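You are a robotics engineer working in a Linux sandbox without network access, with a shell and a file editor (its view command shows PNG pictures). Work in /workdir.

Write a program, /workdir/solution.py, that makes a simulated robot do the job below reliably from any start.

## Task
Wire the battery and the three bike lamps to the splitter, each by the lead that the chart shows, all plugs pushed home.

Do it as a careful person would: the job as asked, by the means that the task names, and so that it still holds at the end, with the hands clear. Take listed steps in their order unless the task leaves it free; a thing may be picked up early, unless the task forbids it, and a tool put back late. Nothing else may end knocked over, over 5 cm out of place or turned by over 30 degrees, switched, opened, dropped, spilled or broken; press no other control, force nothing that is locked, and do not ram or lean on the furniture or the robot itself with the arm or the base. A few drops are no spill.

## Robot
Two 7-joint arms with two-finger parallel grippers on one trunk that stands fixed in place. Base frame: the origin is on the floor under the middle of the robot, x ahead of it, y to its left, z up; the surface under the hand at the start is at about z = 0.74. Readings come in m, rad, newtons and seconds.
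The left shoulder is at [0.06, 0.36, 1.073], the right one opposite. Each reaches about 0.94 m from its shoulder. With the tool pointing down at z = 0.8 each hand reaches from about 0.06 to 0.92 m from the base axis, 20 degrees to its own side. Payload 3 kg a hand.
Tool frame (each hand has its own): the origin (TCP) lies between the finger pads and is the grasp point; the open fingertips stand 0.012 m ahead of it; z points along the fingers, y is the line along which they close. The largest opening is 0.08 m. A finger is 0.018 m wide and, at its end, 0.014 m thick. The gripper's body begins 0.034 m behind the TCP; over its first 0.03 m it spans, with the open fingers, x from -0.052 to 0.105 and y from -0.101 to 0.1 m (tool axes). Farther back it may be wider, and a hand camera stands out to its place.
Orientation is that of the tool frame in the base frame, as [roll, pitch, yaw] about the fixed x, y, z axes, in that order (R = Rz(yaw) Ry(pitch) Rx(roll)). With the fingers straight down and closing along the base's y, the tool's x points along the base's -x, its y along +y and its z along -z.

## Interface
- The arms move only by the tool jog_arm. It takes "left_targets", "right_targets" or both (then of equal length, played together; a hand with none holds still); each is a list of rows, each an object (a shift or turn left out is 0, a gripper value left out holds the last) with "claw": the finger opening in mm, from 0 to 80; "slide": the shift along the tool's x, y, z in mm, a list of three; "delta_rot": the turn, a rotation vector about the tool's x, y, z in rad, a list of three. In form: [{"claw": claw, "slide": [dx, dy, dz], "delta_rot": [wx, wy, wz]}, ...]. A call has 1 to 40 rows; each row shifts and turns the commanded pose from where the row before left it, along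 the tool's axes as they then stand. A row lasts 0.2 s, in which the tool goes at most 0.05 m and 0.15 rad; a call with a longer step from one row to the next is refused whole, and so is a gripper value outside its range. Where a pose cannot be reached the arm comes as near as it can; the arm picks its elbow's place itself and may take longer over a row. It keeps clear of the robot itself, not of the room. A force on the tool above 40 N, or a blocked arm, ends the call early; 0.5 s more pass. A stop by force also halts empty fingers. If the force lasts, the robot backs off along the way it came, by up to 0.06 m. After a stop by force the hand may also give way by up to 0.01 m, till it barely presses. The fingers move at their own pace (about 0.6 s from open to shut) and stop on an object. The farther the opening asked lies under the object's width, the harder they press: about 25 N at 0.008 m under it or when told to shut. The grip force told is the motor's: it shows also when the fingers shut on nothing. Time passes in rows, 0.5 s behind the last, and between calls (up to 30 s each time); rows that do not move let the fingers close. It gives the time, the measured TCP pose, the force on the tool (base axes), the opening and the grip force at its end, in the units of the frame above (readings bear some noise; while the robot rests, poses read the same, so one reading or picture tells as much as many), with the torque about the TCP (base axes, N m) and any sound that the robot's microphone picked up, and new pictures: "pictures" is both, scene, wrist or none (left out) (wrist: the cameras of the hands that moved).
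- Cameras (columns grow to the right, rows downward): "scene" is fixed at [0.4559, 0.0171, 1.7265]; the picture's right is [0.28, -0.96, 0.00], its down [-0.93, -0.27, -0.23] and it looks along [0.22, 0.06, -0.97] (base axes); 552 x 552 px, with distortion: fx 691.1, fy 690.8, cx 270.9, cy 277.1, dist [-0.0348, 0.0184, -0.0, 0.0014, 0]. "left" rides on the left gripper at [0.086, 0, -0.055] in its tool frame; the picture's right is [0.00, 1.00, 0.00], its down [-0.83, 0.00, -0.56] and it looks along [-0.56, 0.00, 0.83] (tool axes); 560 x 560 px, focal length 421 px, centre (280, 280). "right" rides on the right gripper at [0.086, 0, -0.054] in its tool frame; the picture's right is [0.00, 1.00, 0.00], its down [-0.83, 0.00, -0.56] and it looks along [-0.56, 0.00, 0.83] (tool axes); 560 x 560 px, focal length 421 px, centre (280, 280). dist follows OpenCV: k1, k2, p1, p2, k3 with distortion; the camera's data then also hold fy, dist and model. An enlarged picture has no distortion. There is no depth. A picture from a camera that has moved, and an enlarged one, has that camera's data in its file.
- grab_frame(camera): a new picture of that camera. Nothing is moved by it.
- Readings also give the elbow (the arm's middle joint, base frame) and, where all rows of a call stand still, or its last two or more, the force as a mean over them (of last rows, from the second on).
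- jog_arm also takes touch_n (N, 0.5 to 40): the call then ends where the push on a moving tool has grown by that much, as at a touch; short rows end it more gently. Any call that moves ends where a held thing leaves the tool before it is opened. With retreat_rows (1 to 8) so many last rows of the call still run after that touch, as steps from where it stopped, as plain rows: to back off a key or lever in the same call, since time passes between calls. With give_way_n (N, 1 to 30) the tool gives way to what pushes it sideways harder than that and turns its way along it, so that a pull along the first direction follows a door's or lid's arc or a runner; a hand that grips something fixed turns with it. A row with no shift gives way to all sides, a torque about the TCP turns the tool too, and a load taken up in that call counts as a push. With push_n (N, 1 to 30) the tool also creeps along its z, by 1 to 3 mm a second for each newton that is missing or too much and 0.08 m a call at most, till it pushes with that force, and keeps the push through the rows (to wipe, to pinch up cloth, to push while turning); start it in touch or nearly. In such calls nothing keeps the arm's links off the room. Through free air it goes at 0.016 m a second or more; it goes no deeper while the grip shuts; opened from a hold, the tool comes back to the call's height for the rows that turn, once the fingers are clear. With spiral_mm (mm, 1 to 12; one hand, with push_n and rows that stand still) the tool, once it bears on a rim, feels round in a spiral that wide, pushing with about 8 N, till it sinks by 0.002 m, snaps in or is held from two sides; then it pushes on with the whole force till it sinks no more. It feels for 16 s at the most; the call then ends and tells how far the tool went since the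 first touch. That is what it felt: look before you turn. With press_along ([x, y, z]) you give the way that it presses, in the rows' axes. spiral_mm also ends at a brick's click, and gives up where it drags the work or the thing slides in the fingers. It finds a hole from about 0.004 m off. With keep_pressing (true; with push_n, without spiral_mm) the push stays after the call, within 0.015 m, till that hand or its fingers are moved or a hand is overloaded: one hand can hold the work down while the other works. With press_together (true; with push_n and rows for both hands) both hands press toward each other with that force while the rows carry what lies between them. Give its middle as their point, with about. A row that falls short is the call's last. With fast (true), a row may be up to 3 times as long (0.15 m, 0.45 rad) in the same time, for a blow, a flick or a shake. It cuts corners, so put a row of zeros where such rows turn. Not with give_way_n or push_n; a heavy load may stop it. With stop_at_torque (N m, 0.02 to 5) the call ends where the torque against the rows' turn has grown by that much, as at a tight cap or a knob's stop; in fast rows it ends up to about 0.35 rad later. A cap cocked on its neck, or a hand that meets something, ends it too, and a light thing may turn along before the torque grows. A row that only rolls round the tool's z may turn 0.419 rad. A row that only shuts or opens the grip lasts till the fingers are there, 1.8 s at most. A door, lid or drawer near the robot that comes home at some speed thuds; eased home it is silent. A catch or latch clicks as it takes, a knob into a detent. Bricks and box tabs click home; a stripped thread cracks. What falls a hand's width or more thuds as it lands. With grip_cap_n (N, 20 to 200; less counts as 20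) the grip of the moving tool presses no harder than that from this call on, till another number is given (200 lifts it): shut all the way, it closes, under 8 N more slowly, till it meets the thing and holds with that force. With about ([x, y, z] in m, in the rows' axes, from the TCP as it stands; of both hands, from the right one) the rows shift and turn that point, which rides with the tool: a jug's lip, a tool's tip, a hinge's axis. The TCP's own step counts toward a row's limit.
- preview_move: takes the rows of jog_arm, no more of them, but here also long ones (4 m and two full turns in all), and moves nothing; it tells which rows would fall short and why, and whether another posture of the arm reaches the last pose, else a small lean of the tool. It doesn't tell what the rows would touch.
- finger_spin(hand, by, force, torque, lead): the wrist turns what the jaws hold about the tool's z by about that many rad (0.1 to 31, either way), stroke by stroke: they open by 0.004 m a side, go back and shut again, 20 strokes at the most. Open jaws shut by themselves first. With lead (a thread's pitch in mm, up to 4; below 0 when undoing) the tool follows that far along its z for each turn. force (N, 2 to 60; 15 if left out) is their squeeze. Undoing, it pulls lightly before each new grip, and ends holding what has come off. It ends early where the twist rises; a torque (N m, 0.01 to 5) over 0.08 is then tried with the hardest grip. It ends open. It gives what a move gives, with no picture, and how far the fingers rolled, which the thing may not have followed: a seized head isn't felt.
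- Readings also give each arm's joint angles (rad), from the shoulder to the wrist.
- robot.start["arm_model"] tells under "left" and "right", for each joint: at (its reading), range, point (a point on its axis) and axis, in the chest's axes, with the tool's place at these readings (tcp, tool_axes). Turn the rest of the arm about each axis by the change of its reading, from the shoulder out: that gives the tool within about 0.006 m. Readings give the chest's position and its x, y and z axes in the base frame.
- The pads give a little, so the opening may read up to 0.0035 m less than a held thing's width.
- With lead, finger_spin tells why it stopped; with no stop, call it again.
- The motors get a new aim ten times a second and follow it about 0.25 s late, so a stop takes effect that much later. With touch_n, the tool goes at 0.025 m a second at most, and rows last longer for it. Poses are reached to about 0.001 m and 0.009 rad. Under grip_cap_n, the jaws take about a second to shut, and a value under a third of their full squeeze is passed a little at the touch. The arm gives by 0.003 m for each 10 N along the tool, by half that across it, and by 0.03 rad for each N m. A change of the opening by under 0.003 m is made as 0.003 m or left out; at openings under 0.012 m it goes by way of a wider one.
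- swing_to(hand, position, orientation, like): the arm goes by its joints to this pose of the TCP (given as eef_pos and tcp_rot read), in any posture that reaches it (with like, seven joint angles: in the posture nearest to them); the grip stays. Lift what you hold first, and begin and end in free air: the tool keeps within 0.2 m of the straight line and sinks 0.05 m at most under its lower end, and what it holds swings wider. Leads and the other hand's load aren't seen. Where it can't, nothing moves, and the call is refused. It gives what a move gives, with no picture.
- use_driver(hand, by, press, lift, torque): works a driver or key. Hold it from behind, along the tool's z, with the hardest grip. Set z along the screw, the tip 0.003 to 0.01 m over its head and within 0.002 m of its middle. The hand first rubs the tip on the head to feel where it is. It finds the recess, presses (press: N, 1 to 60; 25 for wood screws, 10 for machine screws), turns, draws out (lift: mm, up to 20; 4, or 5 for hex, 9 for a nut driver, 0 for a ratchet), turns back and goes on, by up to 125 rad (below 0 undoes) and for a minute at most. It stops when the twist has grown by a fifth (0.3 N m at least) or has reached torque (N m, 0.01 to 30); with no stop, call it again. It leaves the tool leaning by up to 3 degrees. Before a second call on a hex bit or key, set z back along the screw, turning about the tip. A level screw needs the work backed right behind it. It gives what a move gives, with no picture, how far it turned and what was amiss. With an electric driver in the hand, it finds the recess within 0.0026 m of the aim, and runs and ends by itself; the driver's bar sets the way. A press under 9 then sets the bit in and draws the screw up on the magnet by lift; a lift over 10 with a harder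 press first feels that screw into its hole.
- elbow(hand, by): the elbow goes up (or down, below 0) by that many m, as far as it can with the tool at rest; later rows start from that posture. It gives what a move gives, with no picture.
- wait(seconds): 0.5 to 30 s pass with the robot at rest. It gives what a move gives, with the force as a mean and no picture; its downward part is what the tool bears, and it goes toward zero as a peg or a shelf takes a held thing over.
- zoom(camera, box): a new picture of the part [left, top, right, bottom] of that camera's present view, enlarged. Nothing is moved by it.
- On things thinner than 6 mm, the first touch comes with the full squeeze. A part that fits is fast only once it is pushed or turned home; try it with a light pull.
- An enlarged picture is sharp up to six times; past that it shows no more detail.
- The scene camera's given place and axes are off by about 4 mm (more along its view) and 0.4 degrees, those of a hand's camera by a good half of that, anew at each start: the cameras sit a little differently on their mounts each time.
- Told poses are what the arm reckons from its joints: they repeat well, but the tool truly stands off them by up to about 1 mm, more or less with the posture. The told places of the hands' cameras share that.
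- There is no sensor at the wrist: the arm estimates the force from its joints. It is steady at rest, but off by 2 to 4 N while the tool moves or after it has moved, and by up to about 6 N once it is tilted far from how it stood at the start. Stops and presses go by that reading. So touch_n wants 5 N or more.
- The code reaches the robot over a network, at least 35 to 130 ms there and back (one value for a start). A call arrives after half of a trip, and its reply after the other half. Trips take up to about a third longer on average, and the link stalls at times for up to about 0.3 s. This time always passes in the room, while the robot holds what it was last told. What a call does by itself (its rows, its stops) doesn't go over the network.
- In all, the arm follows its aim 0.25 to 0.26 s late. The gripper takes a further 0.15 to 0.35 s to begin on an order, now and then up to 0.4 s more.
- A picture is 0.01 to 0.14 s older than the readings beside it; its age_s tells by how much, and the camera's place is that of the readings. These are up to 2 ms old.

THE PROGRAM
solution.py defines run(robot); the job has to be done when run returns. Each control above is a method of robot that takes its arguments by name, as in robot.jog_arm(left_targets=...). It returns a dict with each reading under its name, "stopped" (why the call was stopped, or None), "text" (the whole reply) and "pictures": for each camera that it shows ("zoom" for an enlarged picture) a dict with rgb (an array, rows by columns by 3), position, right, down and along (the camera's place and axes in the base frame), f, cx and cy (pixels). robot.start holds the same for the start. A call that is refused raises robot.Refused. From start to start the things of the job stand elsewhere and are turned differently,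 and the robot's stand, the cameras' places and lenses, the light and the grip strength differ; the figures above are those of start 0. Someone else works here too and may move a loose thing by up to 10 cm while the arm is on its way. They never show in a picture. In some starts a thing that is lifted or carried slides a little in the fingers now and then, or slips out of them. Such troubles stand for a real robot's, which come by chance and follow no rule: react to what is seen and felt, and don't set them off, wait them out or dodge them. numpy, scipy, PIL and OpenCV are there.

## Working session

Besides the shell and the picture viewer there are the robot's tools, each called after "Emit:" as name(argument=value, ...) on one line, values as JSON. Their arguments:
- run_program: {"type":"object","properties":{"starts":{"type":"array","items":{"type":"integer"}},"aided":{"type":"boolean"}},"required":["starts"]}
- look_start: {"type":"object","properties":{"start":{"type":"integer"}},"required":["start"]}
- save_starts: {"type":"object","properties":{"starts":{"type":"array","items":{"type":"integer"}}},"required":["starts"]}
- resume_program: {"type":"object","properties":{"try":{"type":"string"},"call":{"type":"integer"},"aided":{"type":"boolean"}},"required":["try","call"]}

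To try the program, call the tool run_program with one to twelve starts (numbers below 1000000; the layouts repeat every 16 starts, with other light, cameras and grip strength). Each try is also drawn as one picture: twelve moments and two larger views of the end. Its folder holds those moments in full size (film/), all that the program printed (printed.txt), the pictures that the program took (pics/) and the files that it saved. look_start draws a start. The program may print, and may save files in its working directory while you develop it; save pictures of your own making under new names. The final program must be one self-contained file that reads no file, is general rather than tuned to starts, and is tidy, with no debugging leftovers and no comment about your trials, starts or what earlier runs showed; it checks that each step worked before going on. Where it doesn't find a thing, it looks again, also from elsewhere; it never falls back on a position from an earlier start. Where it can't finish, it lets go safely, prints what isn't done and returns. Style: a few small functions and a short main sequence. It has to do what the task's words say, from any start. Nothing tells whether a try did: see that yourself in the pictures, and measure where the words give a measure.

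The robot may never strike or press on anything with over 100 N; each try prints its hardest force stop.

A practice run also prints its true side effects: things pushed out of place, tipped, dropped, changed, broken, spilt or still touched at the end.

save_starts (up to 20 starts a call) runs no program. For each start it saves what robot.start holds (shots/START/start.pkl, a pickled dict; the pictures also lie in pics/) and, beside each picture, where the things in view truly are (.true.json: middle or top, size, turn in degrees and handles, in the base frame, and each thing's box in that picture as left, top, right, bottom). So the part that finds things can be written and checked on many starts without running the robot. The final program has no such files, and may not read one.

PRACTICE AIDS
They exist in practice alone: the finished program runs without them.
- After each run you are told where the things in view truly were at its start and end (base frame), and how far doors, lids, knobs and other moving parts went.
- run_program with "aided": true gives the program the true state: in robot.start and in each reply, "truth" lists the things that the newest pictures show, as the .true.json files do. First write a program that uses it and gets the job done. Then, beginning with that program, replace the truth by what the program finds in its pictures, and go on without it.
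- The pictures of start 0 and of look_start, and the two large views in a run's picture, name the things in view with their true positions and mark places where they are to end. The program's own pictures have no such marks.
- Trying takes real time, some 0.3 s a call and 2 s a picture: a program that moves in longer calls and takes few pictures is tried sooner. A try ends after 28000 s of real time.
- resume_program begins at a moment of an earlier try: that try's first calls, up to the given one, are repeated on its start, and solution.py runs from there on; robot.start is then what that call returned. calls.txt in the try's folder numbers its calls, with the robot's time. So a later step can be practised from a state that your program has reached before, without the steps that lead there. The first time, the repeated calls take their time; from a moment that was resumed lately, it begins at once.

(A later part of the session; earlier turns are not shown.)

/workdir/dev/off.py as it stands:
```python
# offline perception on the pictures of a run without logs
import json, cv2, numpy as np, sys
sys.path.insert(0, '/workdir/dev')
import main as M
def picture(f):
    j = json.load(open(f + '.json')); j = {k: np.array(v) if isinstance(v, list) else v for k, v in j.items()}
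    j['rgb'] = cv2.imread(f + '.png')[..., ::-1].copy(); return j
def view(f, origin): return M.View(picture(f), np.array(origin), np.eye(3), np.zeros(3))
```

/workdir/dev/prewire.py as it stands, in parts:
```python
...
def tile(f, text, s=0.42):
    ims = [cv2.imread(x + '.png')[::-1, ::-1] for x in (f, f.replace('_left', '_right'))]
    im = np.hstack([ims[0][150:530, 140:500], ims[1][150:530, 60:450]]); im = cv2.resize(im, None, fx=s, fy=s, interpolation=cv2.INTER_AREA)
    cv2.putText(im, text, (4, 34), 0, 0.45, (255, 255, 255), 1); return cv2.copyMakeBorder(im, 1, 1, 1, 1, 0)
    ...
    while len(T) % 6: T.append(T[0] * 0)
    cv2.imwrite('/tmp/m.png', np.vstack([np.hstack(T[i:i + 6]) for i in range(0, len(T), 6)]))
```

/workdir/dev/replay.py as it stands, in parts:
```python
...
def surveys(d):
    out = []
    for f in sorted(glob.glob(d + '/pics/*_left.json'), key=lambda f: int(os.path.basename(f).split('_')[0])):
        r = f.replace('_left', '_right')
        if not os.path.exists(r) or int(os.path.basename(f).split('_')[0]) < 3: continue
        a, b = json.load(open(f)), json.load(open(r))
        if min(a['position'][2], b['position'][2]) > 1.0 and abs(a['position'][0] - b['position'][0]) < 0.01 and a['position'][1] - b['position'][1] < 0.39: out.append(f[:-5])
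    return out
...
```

View /workdir/runs/072_start331/film.png

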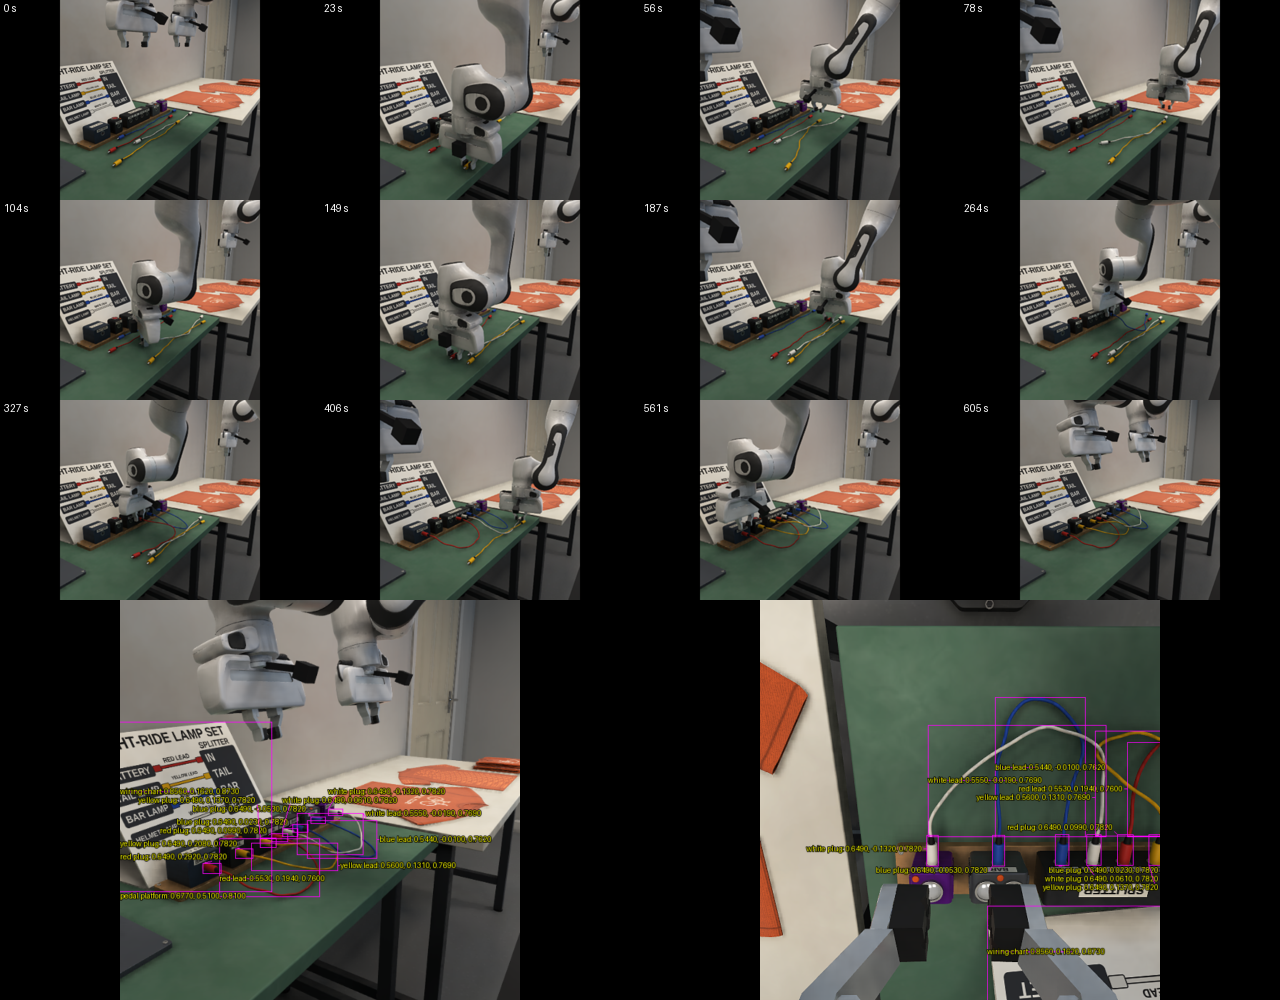

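Emit:
run_program(starts=[332,333,334,335,4112,5203,6327,7209,80011,90018,123463,654331])

```text
start 332: the program ran to its end; ended at 608 s after 268 calls; force stops 0; side effects: none; picture: runs/073_start332/film.png
truly, at the start (base frame, m): blue lead middle [0.63, -0.103, 0.743]; blue plug middle [0.615, 0.098, 0.746], turned 4.0 degrees; blue plug middle [0.645, -0.305, 0.746], turned -176.0 degrees; red lead middle [0.595, 0.029, 0.743]; red plug middle [0.589, 0.23, 0.746], turned 2.0 degrees; red plug middle [0.603, -0.173, 0.746], turned -178.0 degrees; white lead middle [0.562, -0.084, 0.743]; white plug middle [0.56, 0.117, 0.746], turned 1.0 degrees; white plug middle [0.565, -0.286, 0.746], turned -179.0 degrees; yellow lead middle [0.481, -0.052, 0.743]; yellow plug middle [0.51, 0.148, 0.746], turned -9.0 degrees; yellow plug middle [0.451, -0.251, 0.746], turned 171.0 degrees; pedal platform middle [0.677, 0.36, 0.81], turned -90.0 degrees; spindle nut middle [0.594, 0.39, 0.763], turned -90.0 degrees; wiring chart middle [0.863, 0.04, 0.873], turned -87.0 degrees
truly, at the end (base frame, m): blue lead middle [0.544, -0.158, 0.763]; blue plug middle [0.649, -0.127, 0.782], turned -90.0 degrees; blue plug middle [0.649, -0.203, 0.782], turned -90.0 degrees; red lead middle [0.553, 0.047, 0.76]; red plug middle [0.649, 0.142, 0.782], turned -90.0 degrees; red plug middle [0.649, -0.051, 0.782], turned -90.0 degrees; white lead middle [0.552, -0.186, 0.768]; white plug middle [0.649, -0.089, 0.782], turned -90.0 degrees; white plug middle [0.649, -0.282, 0.782], turned -90.0 degrees; yellow lead middle [0.545, 0.014, 0.762]; yellow plug middle [0.649, 0.058, 0.782], turned -89.0 degrees; yellow plug middle [0.649, -0.013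, 0.782], turned -90.0 degrees; pedal platform middle [0.677, 0.36, 0.81], turned -90.0 degrees; wiring chart middle [0.863, 0.04, 0.873], turned -87.0 degrees
All eight plugs are home.

start 333: the program ran to its end; ended at 696 s after 295 calls; force stops 0; side effects: none; picture: runs/073_start333/film.png
truly, at the start (base frame, m): blue lead middle [0.642, -0.083, 0.743]; blue plug middle [0.635, 0.119, 0.746], turned 2.0 degrees; blue plug middle [0.65, -0.285, 0.746], turned -179.0 degrees; red lead middle [0.575, 0.017, 0.743]; red plug middle [0.576, 0.218, 0.746], turned 0.0 degrees; red plug middle [0.575, -0.185, 0.746], turned 180.0 degrees; white lead middle [0.555, -0.062, 0.743]; white plug middle [0.555, 0.14, 0.746], turned 0.0 degrees; white plug middle [0.556, -0.263, 0.746], turned -180.0 degrees; yellow lead middle [0.516, 0.043, 0.743]; yellow plug middle [0.534, 0.244, 0.746], turned -5.0 degrees; yellow plug middle [0.497, -0.158, 0.746], turned 175.0 degrees; pedal platform middle [0.677, 0.41, 0.81], turned -90.0 degrees; spindle nut middle [0.594, 0.44, 0.763], turned -90.0 degrees; wiring chart middle [0.882, 0.064, 0.873], turned -91.0 degrees
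truly, at the end (base frame, m): blue lead middle [0.544, -0.107, 0.762]; blue plug middle [0.649, -0.077, 0.782], turned -90.0 degrees; blue plug middle [0.649, -0.153, 0.782], turned -90.0 degrees; red lead middle [0.553, 0.096, 0.76]; red plug middle [0.649, 0.192, 0.782], turned -90.0 degrees; red plug middle [0.649, -0.001, 0.782], turned -91.0 degrees; white lead middle [0.552, -0.134, 0.766]; white plug middle [0.649, -0.039, 0.782], turned -90.0 degrees; white plug middle [0.649, -0.232, 0.782], turned -90.0 degrees; yellow lead middle [0.545, 0.066, 0.762]; yellow plug middle [0.649, 0.108, 0.782], turned -90.0 degrees; yellow plug middle [0.649, 0.037, 0.782], turned -90.0 degrees; pedal platform middle [0.677, 0.41, 0.81], turned -90.0 degrees; wiring chart middle [0.882, 0.064, 0.873], turned -91.0 degrees
Trying again: the fingers came down on something
All eight plugs are home.

start 334: the program ran to its end; ended at 625 s after 263 calls; force stops 0; side effects: none; picture: runs/073_start334/film.png
truly, at the start (base frame, m): blue lead middle [0.588, -0.06, 0.743]; blue plug middle [0.58, 0.142, 0.746], turned 2.0 degrees; blue plug middle [0.595, -0.262, 0.746], turned -178.0 degrees; red lead middle [0.547, 0.058, 0.743]; red plug middle [0.552, 0.26, 0.746], turned -1.0 degrees; red plug middle [0.544, -0.144, 0.746], turned 179.0 degrees; white lead middle [0.468, -0.07, 0.744]; white plug middle [0.499, 0.13, 0.746], turned -4.0 degrees; white plug middle [0.45, -0.269, 0.746], turned -179.0 degrees; yellow lead middle [0.489, -0.083, 0.743]; yellow plug middle [0.441, 0.112, 0.746], turned 9.0 degrees; yellow plug middle [0.525, -0.281, 0.746], turned -175.0 degrees; pedal platform middle [0.627, 0.41, 0.81], turned -90.0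 degrees; spindle nut middle [0.544, 0.44, 0.763], turned -90.0 degrees; wiring chart middle [0.808, -0.046, 0.873], turned -97.0 degrees; orange t-shirt middle [0.527, -0.628, 0.742], its own corners (two of the hem, then the upper outer ends) [[0.759, -0.794, 0.742], [0.759, -0.461, 0.742], [0.412, -0.375, 0.743], [0.412, -0.88, 0.743]], the middle of its top edge [0.324, -0.628, 0.742], 100% lying open
truly, at the end (base frame, m): blue lead middle [0.494, -0.11, 0.762]; blue plug middle [0.599, -0.077, 0.782], turned -90.0 degrees; blue plug middle [0.599, -0.153, 0.782], turned -90.0 degrees; red lead middle [0.503, 0.094, 0.76]; red plug middle [0.599, 0.192, 0.782], turned -90.0 degrees; red plug middle [0.599, -0.001, 0.782], turned -90.0 degrees; white lead middle [0.502, -0.136, 0.767]; white plug middle [0.599, -0.039, 0.782], turned -90.0 degrees; white plug middle [0.599, -0.232, 0.782], turned -89.0 degrees; yellow lead middle [0.495, 0.064, 0.762]; yellow plug middle [0.599, 0.108, 0.782], turned -90.0 degrees; yellow plug middle [0.599, 0.037, 0.782], turned -90.0 degrees; pedal platform middle [0.627, 0.41, 0.81], turned -90.0 degrees; wiring chart middle [0.808, -0.046, 0.873], turned -97.0 degrees
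All eight plugs are home.

start 335: the program ran to its end; ended at 555 s after 255 calls; force stops 0; side effects: none; picture: runs/073_start335/film.png
truly, at the start (base frame, m): blue lead middle [0.602, -0.127, 0.743]; blue plug middle [0.605, 0.075, 0.746], turned -1.0 degrees; blue plug middle [0.598, -0.328, 0.746], turned 179.0 degrees; red lead middle [0.564, -0.015, 0.743]; red plug middle [0.56, 0.187, 0.746], turned 3.0 degrees; red plug middle [0.568, -0.217, 0.746], turned -179.0 degrees; white lead middle [0.542, -0.127, 0.743]; white plug middle [0.53, 0.074, 0.746], turned 10.0 degrees; white plug middle [0.537, -0.328, 0.746], turned 178.0 degrees; yellow lead middle [0.488, -0.112, 0.743]; yellow plug middle [0.507, 0.089, 0.746], turned -5.0 degrees; yellow plug middle [0.469, -0.313, 0.746], turned 175.0 degrees; pedal platform middle [0.677, 0.36, 0.81], turned -90.0 degrees; spindle nut middle [0.594, 0.39, 0.763], turned -90.0 degrees; wiring chart middle [0.844, -0.133, 0.873], turned -92.0 degrees; orange t-shirt middle [0.577, -0.678, 0.742], its own corners (two of the hem, then the upper outer ends) [[0.809, -0.844, 0.742], [0.809, -0.511, 0.742], [0.462, -0.425, 0.743], [0.462, -0.93, 0.743]], the middle of its top edge [0.374, -0.678, 0.742], 100% lying open
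truly, at the end (base frame, m): blue lead middle [0.544, -0.158, 0.762]; blue plug middle [0.649, -0.127, 0.782], turned -90.0 degrees; blue plug middle [0.649, -0.203, 0.782], turned -90.0 degrees; red lead middle [0.553, 0.047, 0.76]; red plug middle [0.649, 0.142, 0.782], turned -90.0 degrees; red plug middle [0.649, -0.051, 0.782], turned -91.0 degrees; white lead middle [0.552, -0.186, 0.767]; white plug middle [0.649, -0.089, 0.782], turned -90.0 degrees; white plug middle [0.649, -0.282, 0.782], turned -90.0 degrees; yellow lead middle [0.545, 0.015, 0.762]; yellow plug middle [0.649, 0.058, 0.782], turned -90.0 degrees; yellow plug middle [0.649, -0.013, 0.782], turned -90.0 degrees; pedal platform middle [0.677, 0.36, 0.81], turned -90.0 degrees; wiring chart middle [0.844, -0.133, 0.873], turned -92.0 degrees
All eight plugs are home.

start 4112: the program ran to its end; ended at 639 s after 273 calls; force stops 0; side effects: none; picture: runs/073_start4112/film.png
truly, at the start (base frame, m): blue lead middle [0.719, 0.017, 0.743]; blue plug middle [0.73, 0.218, 0.746], turned -3.0 degrees; blue plug middle [0.708, -0.185, 0.746], turned 177.0 degrees; red lead middle [0.698, 0.174, 0.743]; red plug middle [0.704, 0.37, 0.746], turned -16.0 degrees; red plug middle [0.707, -0.026, 0.746], turned 175.0 degrees; white lead middle [0.677, 0.084, 0.744]; white plug middle [0.742, 0.272, 0.746], turned -31.0 degrees; white plug middle [0.659, -0.114, 0.746], turned -178.0 degrees; yellow lead middle [0.612, 0.077, 0.743]; yellow plug middle [0.611, 0.279, 0.746], turned 0.0 degrees; yellow plug middle [0.612, -0.124, 0.746], turned -180.0 degrees; pedal platform middle [0.777, 0.51, 0.81], turned -90.0 degrees; spindle nut middle [0.694, 0.54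, 0.763], turned -90.0 degrees
truly, at the end (base frame, m): blue lead middle [0.644, -0.007, 0.762]; blue plug middle [0.749, 0.023, 0.782], turned -90.0 degrees; blue plug middle [0.749, -0.053, 0.782], turned -90.0 degrees; red lead middle [0.654, 0.194, 0.759]; red plug middle [0.749, 0.292, 0.782], turned -90.0 degrees; red plug middle [0.749, 0.099, 0.782], turned -90.0 degrees; white lead middle [0.651, -0.035, 0.767]; white plug middle [0.749, 0.061, 0.782], turned -90.0 degrees; white plug middle [0.749, -0.132, 0.782], turned -90.0 degrees; yellow lead middle [0.645, 0.164, 0.762]; yellow plug middle [0.749, 0.208, 0.782], turned -90.0 degrees; yellow plug middle [0.749, 0.137, 0.782], turned -90.0 degrees; pedal platform middle [0.777, 0.51, 0.81], turned -90.0 degrees; wiring chart middle [0.948, 0.034, 0.873], turned -96.0 degrees
All eight plugs are home.

start 5203: the program ran to its end; ended at 651 s after 285 calls; force stops 0; side effects: none; picture: runs/073_start5203/film.png
truly, at the start (base frame, m): blue lead middle [0.586, -0.015, 0.743]; blue plug middle [0.592, 0.187, 0.746], turned -2.0 degrees; blue plug middle [0.578, -0.217, 0.746], turned 178.0 degrees; red lead middle [0.548, 0.081, 0.744]; red plug middle [0.572, 0.281, 0.746], turned -1.0 degrees; red plug middle [0.526, -0.12, 0.746], turned 177.0 degrees; white lead middle [0.473, -0.035, 0.743]; white plug middle [0.508, 0.163, 0.746], turned -10.0 degrees; white plug middle [0.438, -0.234, 0.746], turned 170.0 degrees; yellow lead middle [0.551, 0.077, 0.743]; yellow plug middle [0.513, 0.274, 0.746], turned 1.0 degrees; yellow plug middle [0.595, -0.12, 0.747], turned -172.0 degrees; pedal platform middle [0.627, 0.46, 0.81], turned -90.0 degrees; wiring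 chart middle [0.806, 0.037, 0.873], turned -94.0 degrees; spindle nut middle [0.544, 0.49, 0.763], turned -90.0 degrees; orange t-shirt middle [0.527, -0.578, 0.742], its own corners (two of the hem, then the upper outer ends) [[0.758, -0.745, 0.742], [0.758, -0.412, 0.742], [0.412, -0.326, 0.743], [0.412, -0.83, 0.743]], the middle of its top edge [0.324, -0.578, 0.742], 100% lying open
truly, at the end (base frame, m): blue lead middle [0.494, -0.057, 0.762]; blue plug middle [0.599, -0.027, 0.782], turned -90.0 degrees; blue plug middle [0.599, -0.103, 0.782], turned -90.0 degrees; red lead middle [0.502, 0.145, 0.766]; red plug middle [0.599, 0.242, 0.782], turned -90.0 degrees; red plug middle [0.599, 0.049, 0.782], turned -90.0 degrees; white lead middle [0.502, -0.086, 0.767]; white plug middle [0.599, 0.011, 0.782], turned -90.0 degrees; white plug middle [0.599, -0.182, 0.782], turned -90.0 degrees; yellow lead middle [0.495, 0.118, 0.763]; yellow plug middle [0.599, 0.158, 0.782], turned -91.0 degrees; yellow plug middle [0.599, 0.087, 0.782], turned -89.0 degrees; pedal platform middle [0.627, 0.46, 0.81], turned -90.0 degrees; wiring chart middle [0.806, 0.037, 0.873], turned -94.0 degrees
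All eight plugs are home.

start 6327: the program ran to its end; ended at 694 s after 294 calls; force stops 0; side effects: none; picture: runs/073_start6327/film.png
truly, at the start (base frame, m): blue lead middle [0.638, -0.035, 0.743]; blue plug middle [0.638, 0.166, 0.746], turned 0.0 degrees; blue plug middle [0.638, -0.237, 0.746], turned 180.0 degrees; red lead middle [0.55, -0.006, 0.744]; red plug middle [0.559, 0.195, 0.746], turned 6.0 degrees; red plug middle [0.563, -0.203, 0.746], turned -159.0 degrees; white lead middle [0.598, -0.137, 0.743]; white plug middle [0.603, 0.065, 0.746], turned -1.0 degrees; white plug middle [0.594, -0.339, 0.746], turned 180.0 degrees; yellow lead middle [0.569, -0.071, 0.744]; yellow plug middle [0.541, 0.129, 0.746], turned -1.0 degrees; yellow plug middle [0.611, -0.268, 0.747], turned -172.0 degrees; pedal platform middle [0.677, 0.36, 0.81], turned -90.0 degrees; spindle nut middle [0.594, 0.39, 0.763], turned -90.0 degrees; wiring chart middle [0.868, -0.076, 0.873], turned -86.0 degrees
truly, at the end (base frame, m): blue lead middle [0.544, -0.156, 0.763]; blue plug middle [0.649, -0.127, 0.782], turned -90.0 degrees; blue plug middle [0.649, -0.203, 0.782], turned -90.0 degrees; red lead middle [0.553, 0.047, 0.766]; red plug middle [0.649, 0.142, 0.782], turned -90.0 degrees; red plug middle [0.649, -0.051, 0.782], turned -90.0 degrees; white lead middle [0.551, -0.181, 0.767]; white plug middle [0.649, -0.089, 0.782], turned -90.0 degrees; white plug middle [0.649, -0.282, 0.782], turned -91.0 degrees; yellow lead middle [0.545, 0.014, 0.761]; yellow plug middle [0.649, 0.058, 0.782], turned -90.0 degrees; yellow plug middle [0.649, -0.013, 0.782], turned -90.0 degrees; pedal platform middle [0.677,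 0.36, 0.81], turned -90.0 degrees; spindle nut middle [0.594, 0.39, 0.763], turned -90.0 degrees; wiring chart middle [0.868, -0.076, 0.873], turned -86.0 degrees
All eight plugs are home.

start 7209: the program ran to its end; ended at 622 s after 275 calls; force stops 0; side effects: none; picture: runs/073_start7209/film.png
truly, at the start (base frame, m): blue lead middle [0.584, -0.057, 0.743]; blue plug middle [0.566, 0.142, 0.747], turned 17.0 degrees; blue plug middle [0.58, -0.259, 0.746], turned -178.0 degrees; red lead middle [0.575, 0.049, 0.744]; red plug middle [0.583, 0.25, 0.746], turned 0.0 degrees; red plug middle [0.548, -0.15, 0.746], turned 166.0 degrees; white lead middle [0.495, -0.089, 0.743]; white plug middle [0.527, 0.11, 0.746], turned -15.0 degrees; white plug middle [0.478, -0.29, 0.746], turned 175.0 degrees; yellow lead middle [0.488, 0.03, 0.743]; yellow plug middle [0.52, 0.229, 0.747], turned -9.0 degrees; yellow plug middle [0.457, -0.17, 0.747], turned 171.0 degrees; pedal platform middle [0.627, 0.41, 0.81], turned -90.0 degrees; spindle nut middle [0.544, 0.44, 0.763], turned -90.0 degrees; wiring chart middle [0.801, -0.035, 0.873], turned -86.0 degrees; orange t-shirt middle [0.527, -0.628, 0.742], its own corners (two of the hem, then the upper outer ends) [[0.758, -0.795, 0.742], [0.758, -0.462, 0.742], [0.412, -0.376, 0.743], [0.412, -0.88, 0.743]], the middle of its top edge [0.324, -0.628, 0.742], 100% lying open
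truly, at the end (base frame, m): blue lead middle [0.494, -0.109, 0.762]; blue plug middle [0.599, -0.077, 0.782], turned -90.0 degrees; blue plug middle [0.599, -0.153, 0.782], turned -89.0 degrees; red lead middle [0.502, 0.093, 0.764]; red plug middle [0.599, 0.192, 0.782], turned 90.0 degrees; red plug middle [0.599, -0.001, 0.782], turned 90.0 degrees; white lead middle [0.502, -0.135, 0.766]; white plug middle [0.599, -0.039, 0.782], turned -90.0 degrees; white plug middle [0.599, -0.232, 0.782], turned -90.0 degrees; yellow lead middle [0.494, 0.066, 0.762]; yellow plug middle [0.599, 0.108, 0.782], turned -90.0 degrees; yellow plug middle [0.599, 0.037, 0.782], turned -90.0 degrees; pedal platform middle [0.627, 0.41, 0.81], turned -90.0 degrees; wiring chart middle [0.801, -0.035, 0.873], turned -86.0 degrees
Trying again: the fingers came down on something
All eight plugs are home.

start 80011: the program ran to its end; ended at 655 s after 274 calls; force stops 0; side effects: none; picture: runs/073_start80011/film.png
truly, at the start (base frame, m): blue lead middle [0.637, 0.022, 0.743]; blue plug middle [0.639, 0.223, 0.746], turned -1.0 degrees; blue plug middle [0.634, -0.18, 0.746], turned 179.0 degrees; red lead middle [0.597, 0.114, 0.743]; red plug middle [0.592, 0.315, 0.746], turned 1.0 degrees; red plug middle [0.603, -0.088, 0.746], turned -179.0 degrees; white lead middle [0.553, 0.015, 0.743]; white plug middle [0.564, 0.217, 0.746], turned -3.0 degrees; white plug middle [0.543, -0.186, 0.746], turned 177.0 degrees; yellow lead middle [0.53, 0.162, 0.743]; yellow plug middle [0.523, 0.364, 0.746], turned 2.0 degrees; yellow plug middle [0.536, -0.04, 0.746], turned -178.0 degrees; pedal platform middle [0.677, 0.51, 0.81], turned -90.0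 degrees; spindle nut middle [0.594, 0.54, 0.763], turned -90.0 degrees; wiring chart middle [0.856, 0.162, 0.873], turned -84.0 degrees
truly, at the end (base frame, m): blue lead middle [0.544, -0.008, 0.762]; blue plug middle [0.649, 0.023, 0.782], turned -90.0 degrees; blue plug middle [0.649, -0.053, 0.782], turned -90.0 degrees; red lead middle [0.553, 0.196, 0.76]; red plug middle [0.649, 0.292, 0.782], turned -90.0 degrees; red plug middle [0.649, 0.099, 0.782], turned -90.0 degrees; white lead middle [0.557, -0.016, 0.769]; white plug middle [0.649, 0.061, 0.782], turned 90.0 degrees; white plug middle [0.649, -0.132, 0.782], turned 90.0 degrees; yellow lead middle [0.557, 0.134, 0.767]; yellow plug middle [0.649, 0.208, 0.782], turned 91.0 degrees; yellow plug middle [0.649, 0.137, 0.782], turned 91.0 degrees; pedal platform middle [0.677, 0.51, 0.81], turned -90.0 degrees; wiring chart middle [0.856, 0.162, 0.873], turned -84.0 degrees
All eight plugs are home.

start 90018: the program ran to its end; ended at 598 s after 263 calls; force stops 0; side effects: none; picture: runs/073_start90018/film.png
truly, at the start (base frame, m): blue lead middle [0.577, -0.023, 0.744]; blue plug middle [0.57, 0.179, 0.747], turned 1.0 degrees; blue plug middle [0.58, -0.225, 0.746], turned -179.0 degrees; red lead middle [0.563, 0.044, 0.743]; red plug middle [0.595, 0.243, 0.746], turned -8.0 degrees; red plug middle [0.535, -0.156, 0.746], turned 171.0 degrees; white lead middle [0.482, -0.076, 0.744]; white plug middle [0.442, 0.12, 0.746], turned 7.0 degrees; white plug middle [0.518, -0.274, 0.746], turned -170.0 degrees; yellow lead middle [0.496, 0.034, 0.743]; yellow plug middle [0.507, 0.235, 0.746], turned -5.0 degrees; yellow plug middle [0.473, -0.167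, 0.746], turned 172.0 degrees; pedal platform middle [0.627, 0.41, 0.81], turned -90.0 degrees; spindle nut middle [0.544, 0.44, 0.763], turned -90.0 degrees; wiring chart middle [0.831, 0.003, 0.873], turned -91.0 degrees
truly, at the end (base frame, m): blue lead middle [0.493, -0.108, 0.763]; blue plug middle [0.599, -0.077, 0.782], turned -90.0 degrees; blue plug middle [0.599, -0.153, 0.782], turned -89.0 degrees; red lead middle [0.504, 0.096, 0.76]; red plug middle [0.599, 0.192, 0.782], turned -90.0 degrees; red plug middle [0.599, -0.001, 0.782], turned -90.0 degrees; white lead middle [0.502, -0.137, 0.768]; white plug middle [0.599, -0.039, 0.782], turned -90.0 degrees; white plug middle [0.599, -0.232, 0.782], turned -90.0 degrees; yellow lead middle [0.495, 0.065, 0.762]; yellow plug middle [0.599, 0.108, 0.782], turned -90.0 degrees; yellow plug middle [0.599, 0.037, 0.782], turned -90.0 degrees; pedal platform middle [0.627, 0.41, 0.81], turned -90.0 degrees; wiring chart middle [0.831, 0.003, 0.873], turned -91.0 degrees
All eight plugs are home.

start 123463: the program ran to its end; ended at 687 s after 300 calls; force stops 0; side effects: none; picture: runs/073_start123463/film.png
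truly, at the start (base frame, m): blue lead middle [0.638, -0.036, 0.743]; blue plug middle [0.638, 0.166, 0.746], turned 0.0 degrees; blue plug middle [0.637, -0.237, 0.746], turned 180.0 degrees; red lead middle [0.55, -0.006, 0.744]; red plug middle [0.559, 0.195, 0.746], turned 6.0 degrees; red plug middle [0.563, -0.203, 0.746], turned -159.0 degrees; white lead middle [0.598, -0.137, 0.743]; white plug middle [0.603, 0.065, 0.746], turned -1.0 degrees; white plug middle [0.594, -0.339, 0.746], turned 180.0 degrees; yellow lead middle [0.569, -0.071, 0.744]; yellow plug middle [0.541, 0.128, 0.746], turned -1.0 degrees; yellow plug middle [0.611, -0.268, 0.747], turned -172.0 degrees; pedal platform middle [0.677, 0.36, 0.81], turned -90.0 degrees; wiring chart middle [0.868, -0.077, 0.873], turned -86.0 degrees
truly, at the end (base frame, m): blue lead middle [0.544, -0.154, 0.763]; blue plug middle [0.649, -0.127, 0.782], turned -90.0 degrees; blue plug middle [0.649, -0.203, 0.782], turned -89.0 degrees; red lead middle [0.551, 0.043, 0.768]; red plug middle [0.649, 0.142, 0.782], turned 90.0 degrees; red plug middle [0.649, -0.051, 0.782], turned 90.0 degrees; white lead middle [0.551, -0.182, 0.766]; white plug middle [0.649, -0.089, 0.782], turned -90.0 degrees; white plug middle [0.649, -0.282, 0.782], turned -89.0 degrees; yellow lead middle [0.545, 0.014, 0.761]; yellow plug middle [0.649, 0.058, 0.782], turned -90.0 degrees; yellow plug middle [0.649, -0.013, 0.782], turned -90.0 degrees; pedal platform middle [0.677, 0.36, 0.81], turned -90.0 degrees; wiring chart middle [0.868, -0.077, 0.873], turned -86.0 degrees
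All eight plugs are home.

start 654331: the program ran to its end; ended at 601 s after 271 calls; force stops 0; side effects: none; picture: runs/073_start654331/film.png
truly, at the start (base frame, m): blue lead middle [0.637, 0.021, 0.743]; blue plug middle [0.639, 0.223, 0.746], turned -1.0 degrees; blue plug middle [0.634, -0.18, 0.746], turned 179.0 degrees; red lead middle [0.597, 0.113, 0.743]; red plug middle [0.593, 0.315, 0.746], turned 1.0 degrees; red plug middle [0.603, -0.088, 0.746], turned -179.0 degrees; white lead middle [0.553, 0.015, 0.743]; white plug middle [0.564, 0.217, 0.746], turned -3.0 degrees; white plug middle [0.543, -0.186, 0.746], turned 177.0 degrees; yellow lead middle [0.53, 0.162, 0.743]; yellow plug middle [0.523, 0.363, 0.746], turned 2.0 degrees; yellow plug middle [0.536, -0.04, 0.746], turned -178.0 degrees; pedal platform middle [0.677, 0.51, 0.81], turned -90.0 degrees; spindle nut middle [0.594, 0.54, 0.763], turned -90.0 degrees; wiring chart middle [0.856, 0.161, 0.873], turned -84.0 degrees
truly, at the end (base frame, m): blue lead middle [0.544, -0.008, 0.762]; blue plug middle [0.649, 0.023, 0.782], turned -90.0 degrees; blue plug middle [0.649, -0.053, 0.782], turned -90.0 degrees; red lead middle [0.553, 0.195, 0.76]; red plug middle [0.649, 0.292, 0.782], turned -90.0 degrees; red plug middle [0.649, 0.099, 0.782], turned -90.0 degrees; white lead middle [0.557, -0.016, 0.769]; white plug middle [0.649, 0.061, 0.782], turned 90.0 degrees; white plug middle [0.649, -0.132, 0.782], turned 90.0 degrees; yellow lead middle [0.558, 0.134, 0.768]; yellow plug middle [0.649, 0.208, 0.782], turned 90.0 degrees; yellow plug middle [0.649, 0.137, 0.782], turned 90.0 degrees; pedal platform middle [0.677, 0.51, 0.81],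 turned -90.0 degrees; wiring chart middle [0.856, 0.161, 0.873], turned -84.0 degrees
All eight plugs are home.
```

```bash
cd /workdir && md5sum solution.py runs/073_start654331/solution.py && cat runs/07[23]_*/printed.txt | sort | uniq -c && python - <<'EOF'
import sys, glob; sys.path.insert(0,'dev')
from replay import surveys
from prewire import tile
import cv2, numpy as np
T=[]
for d in sorted(glob.glob('runs/07[23]_*')):
    t=tile(surveys(d)[-1],'',0.62); t=t[:int(t.shape[0]*0.8)].copy(); cv2.putText(t,d.split('start')[1],(4,t.shape[0]-8),0,0.6,(255,255,255),1); T.append(t)
cv2.imwrite('/tmp/m.png',np.vstack([np.hstack(T[i:i+4]) for i in range(0,24,4)]))
EOF
```

```text
a3214d3e6c282302748d5b8b8c866416  solution.py
a3214d3e6c282302748d5b8b8c866416  runs/073_start654331/solution.py
     24 All eight plugs are home.
      2 Trying again: the fingers came down on something
```

View /tmp/m.png

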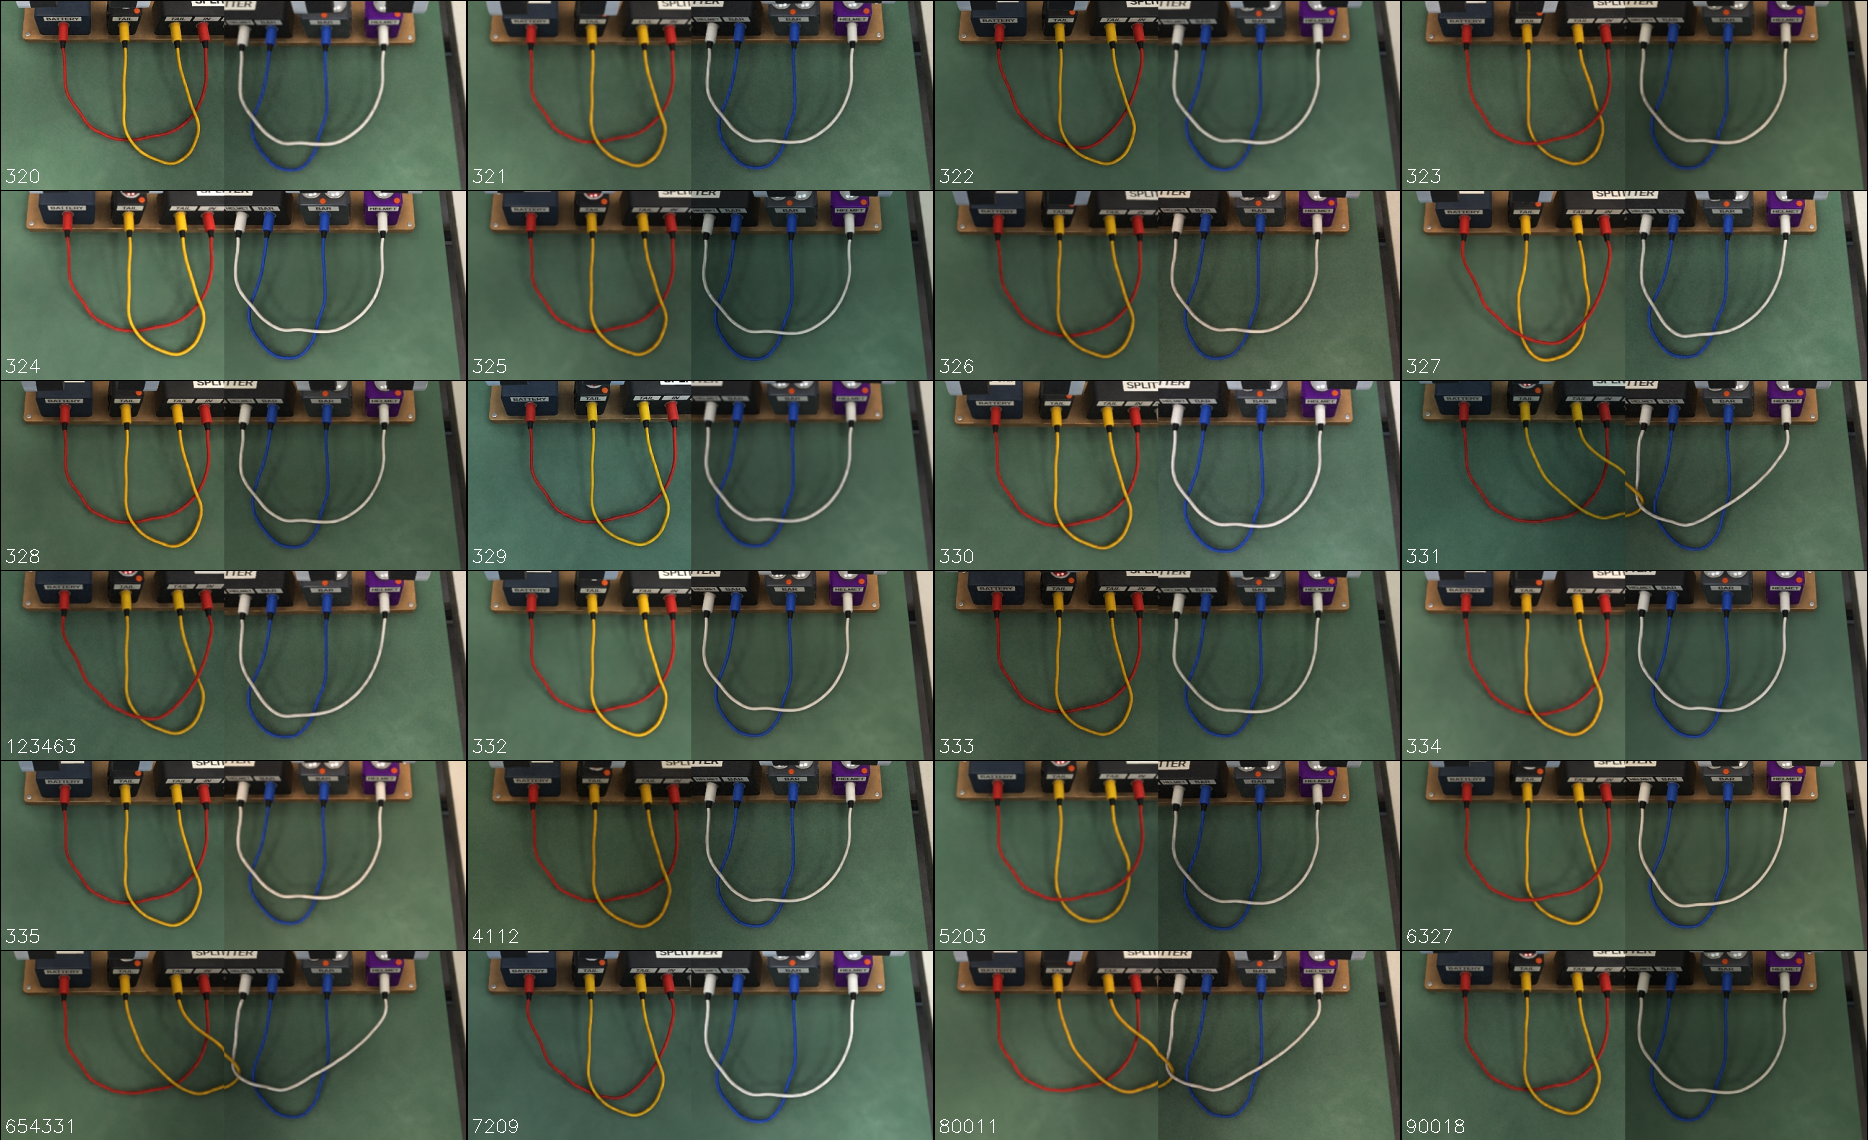

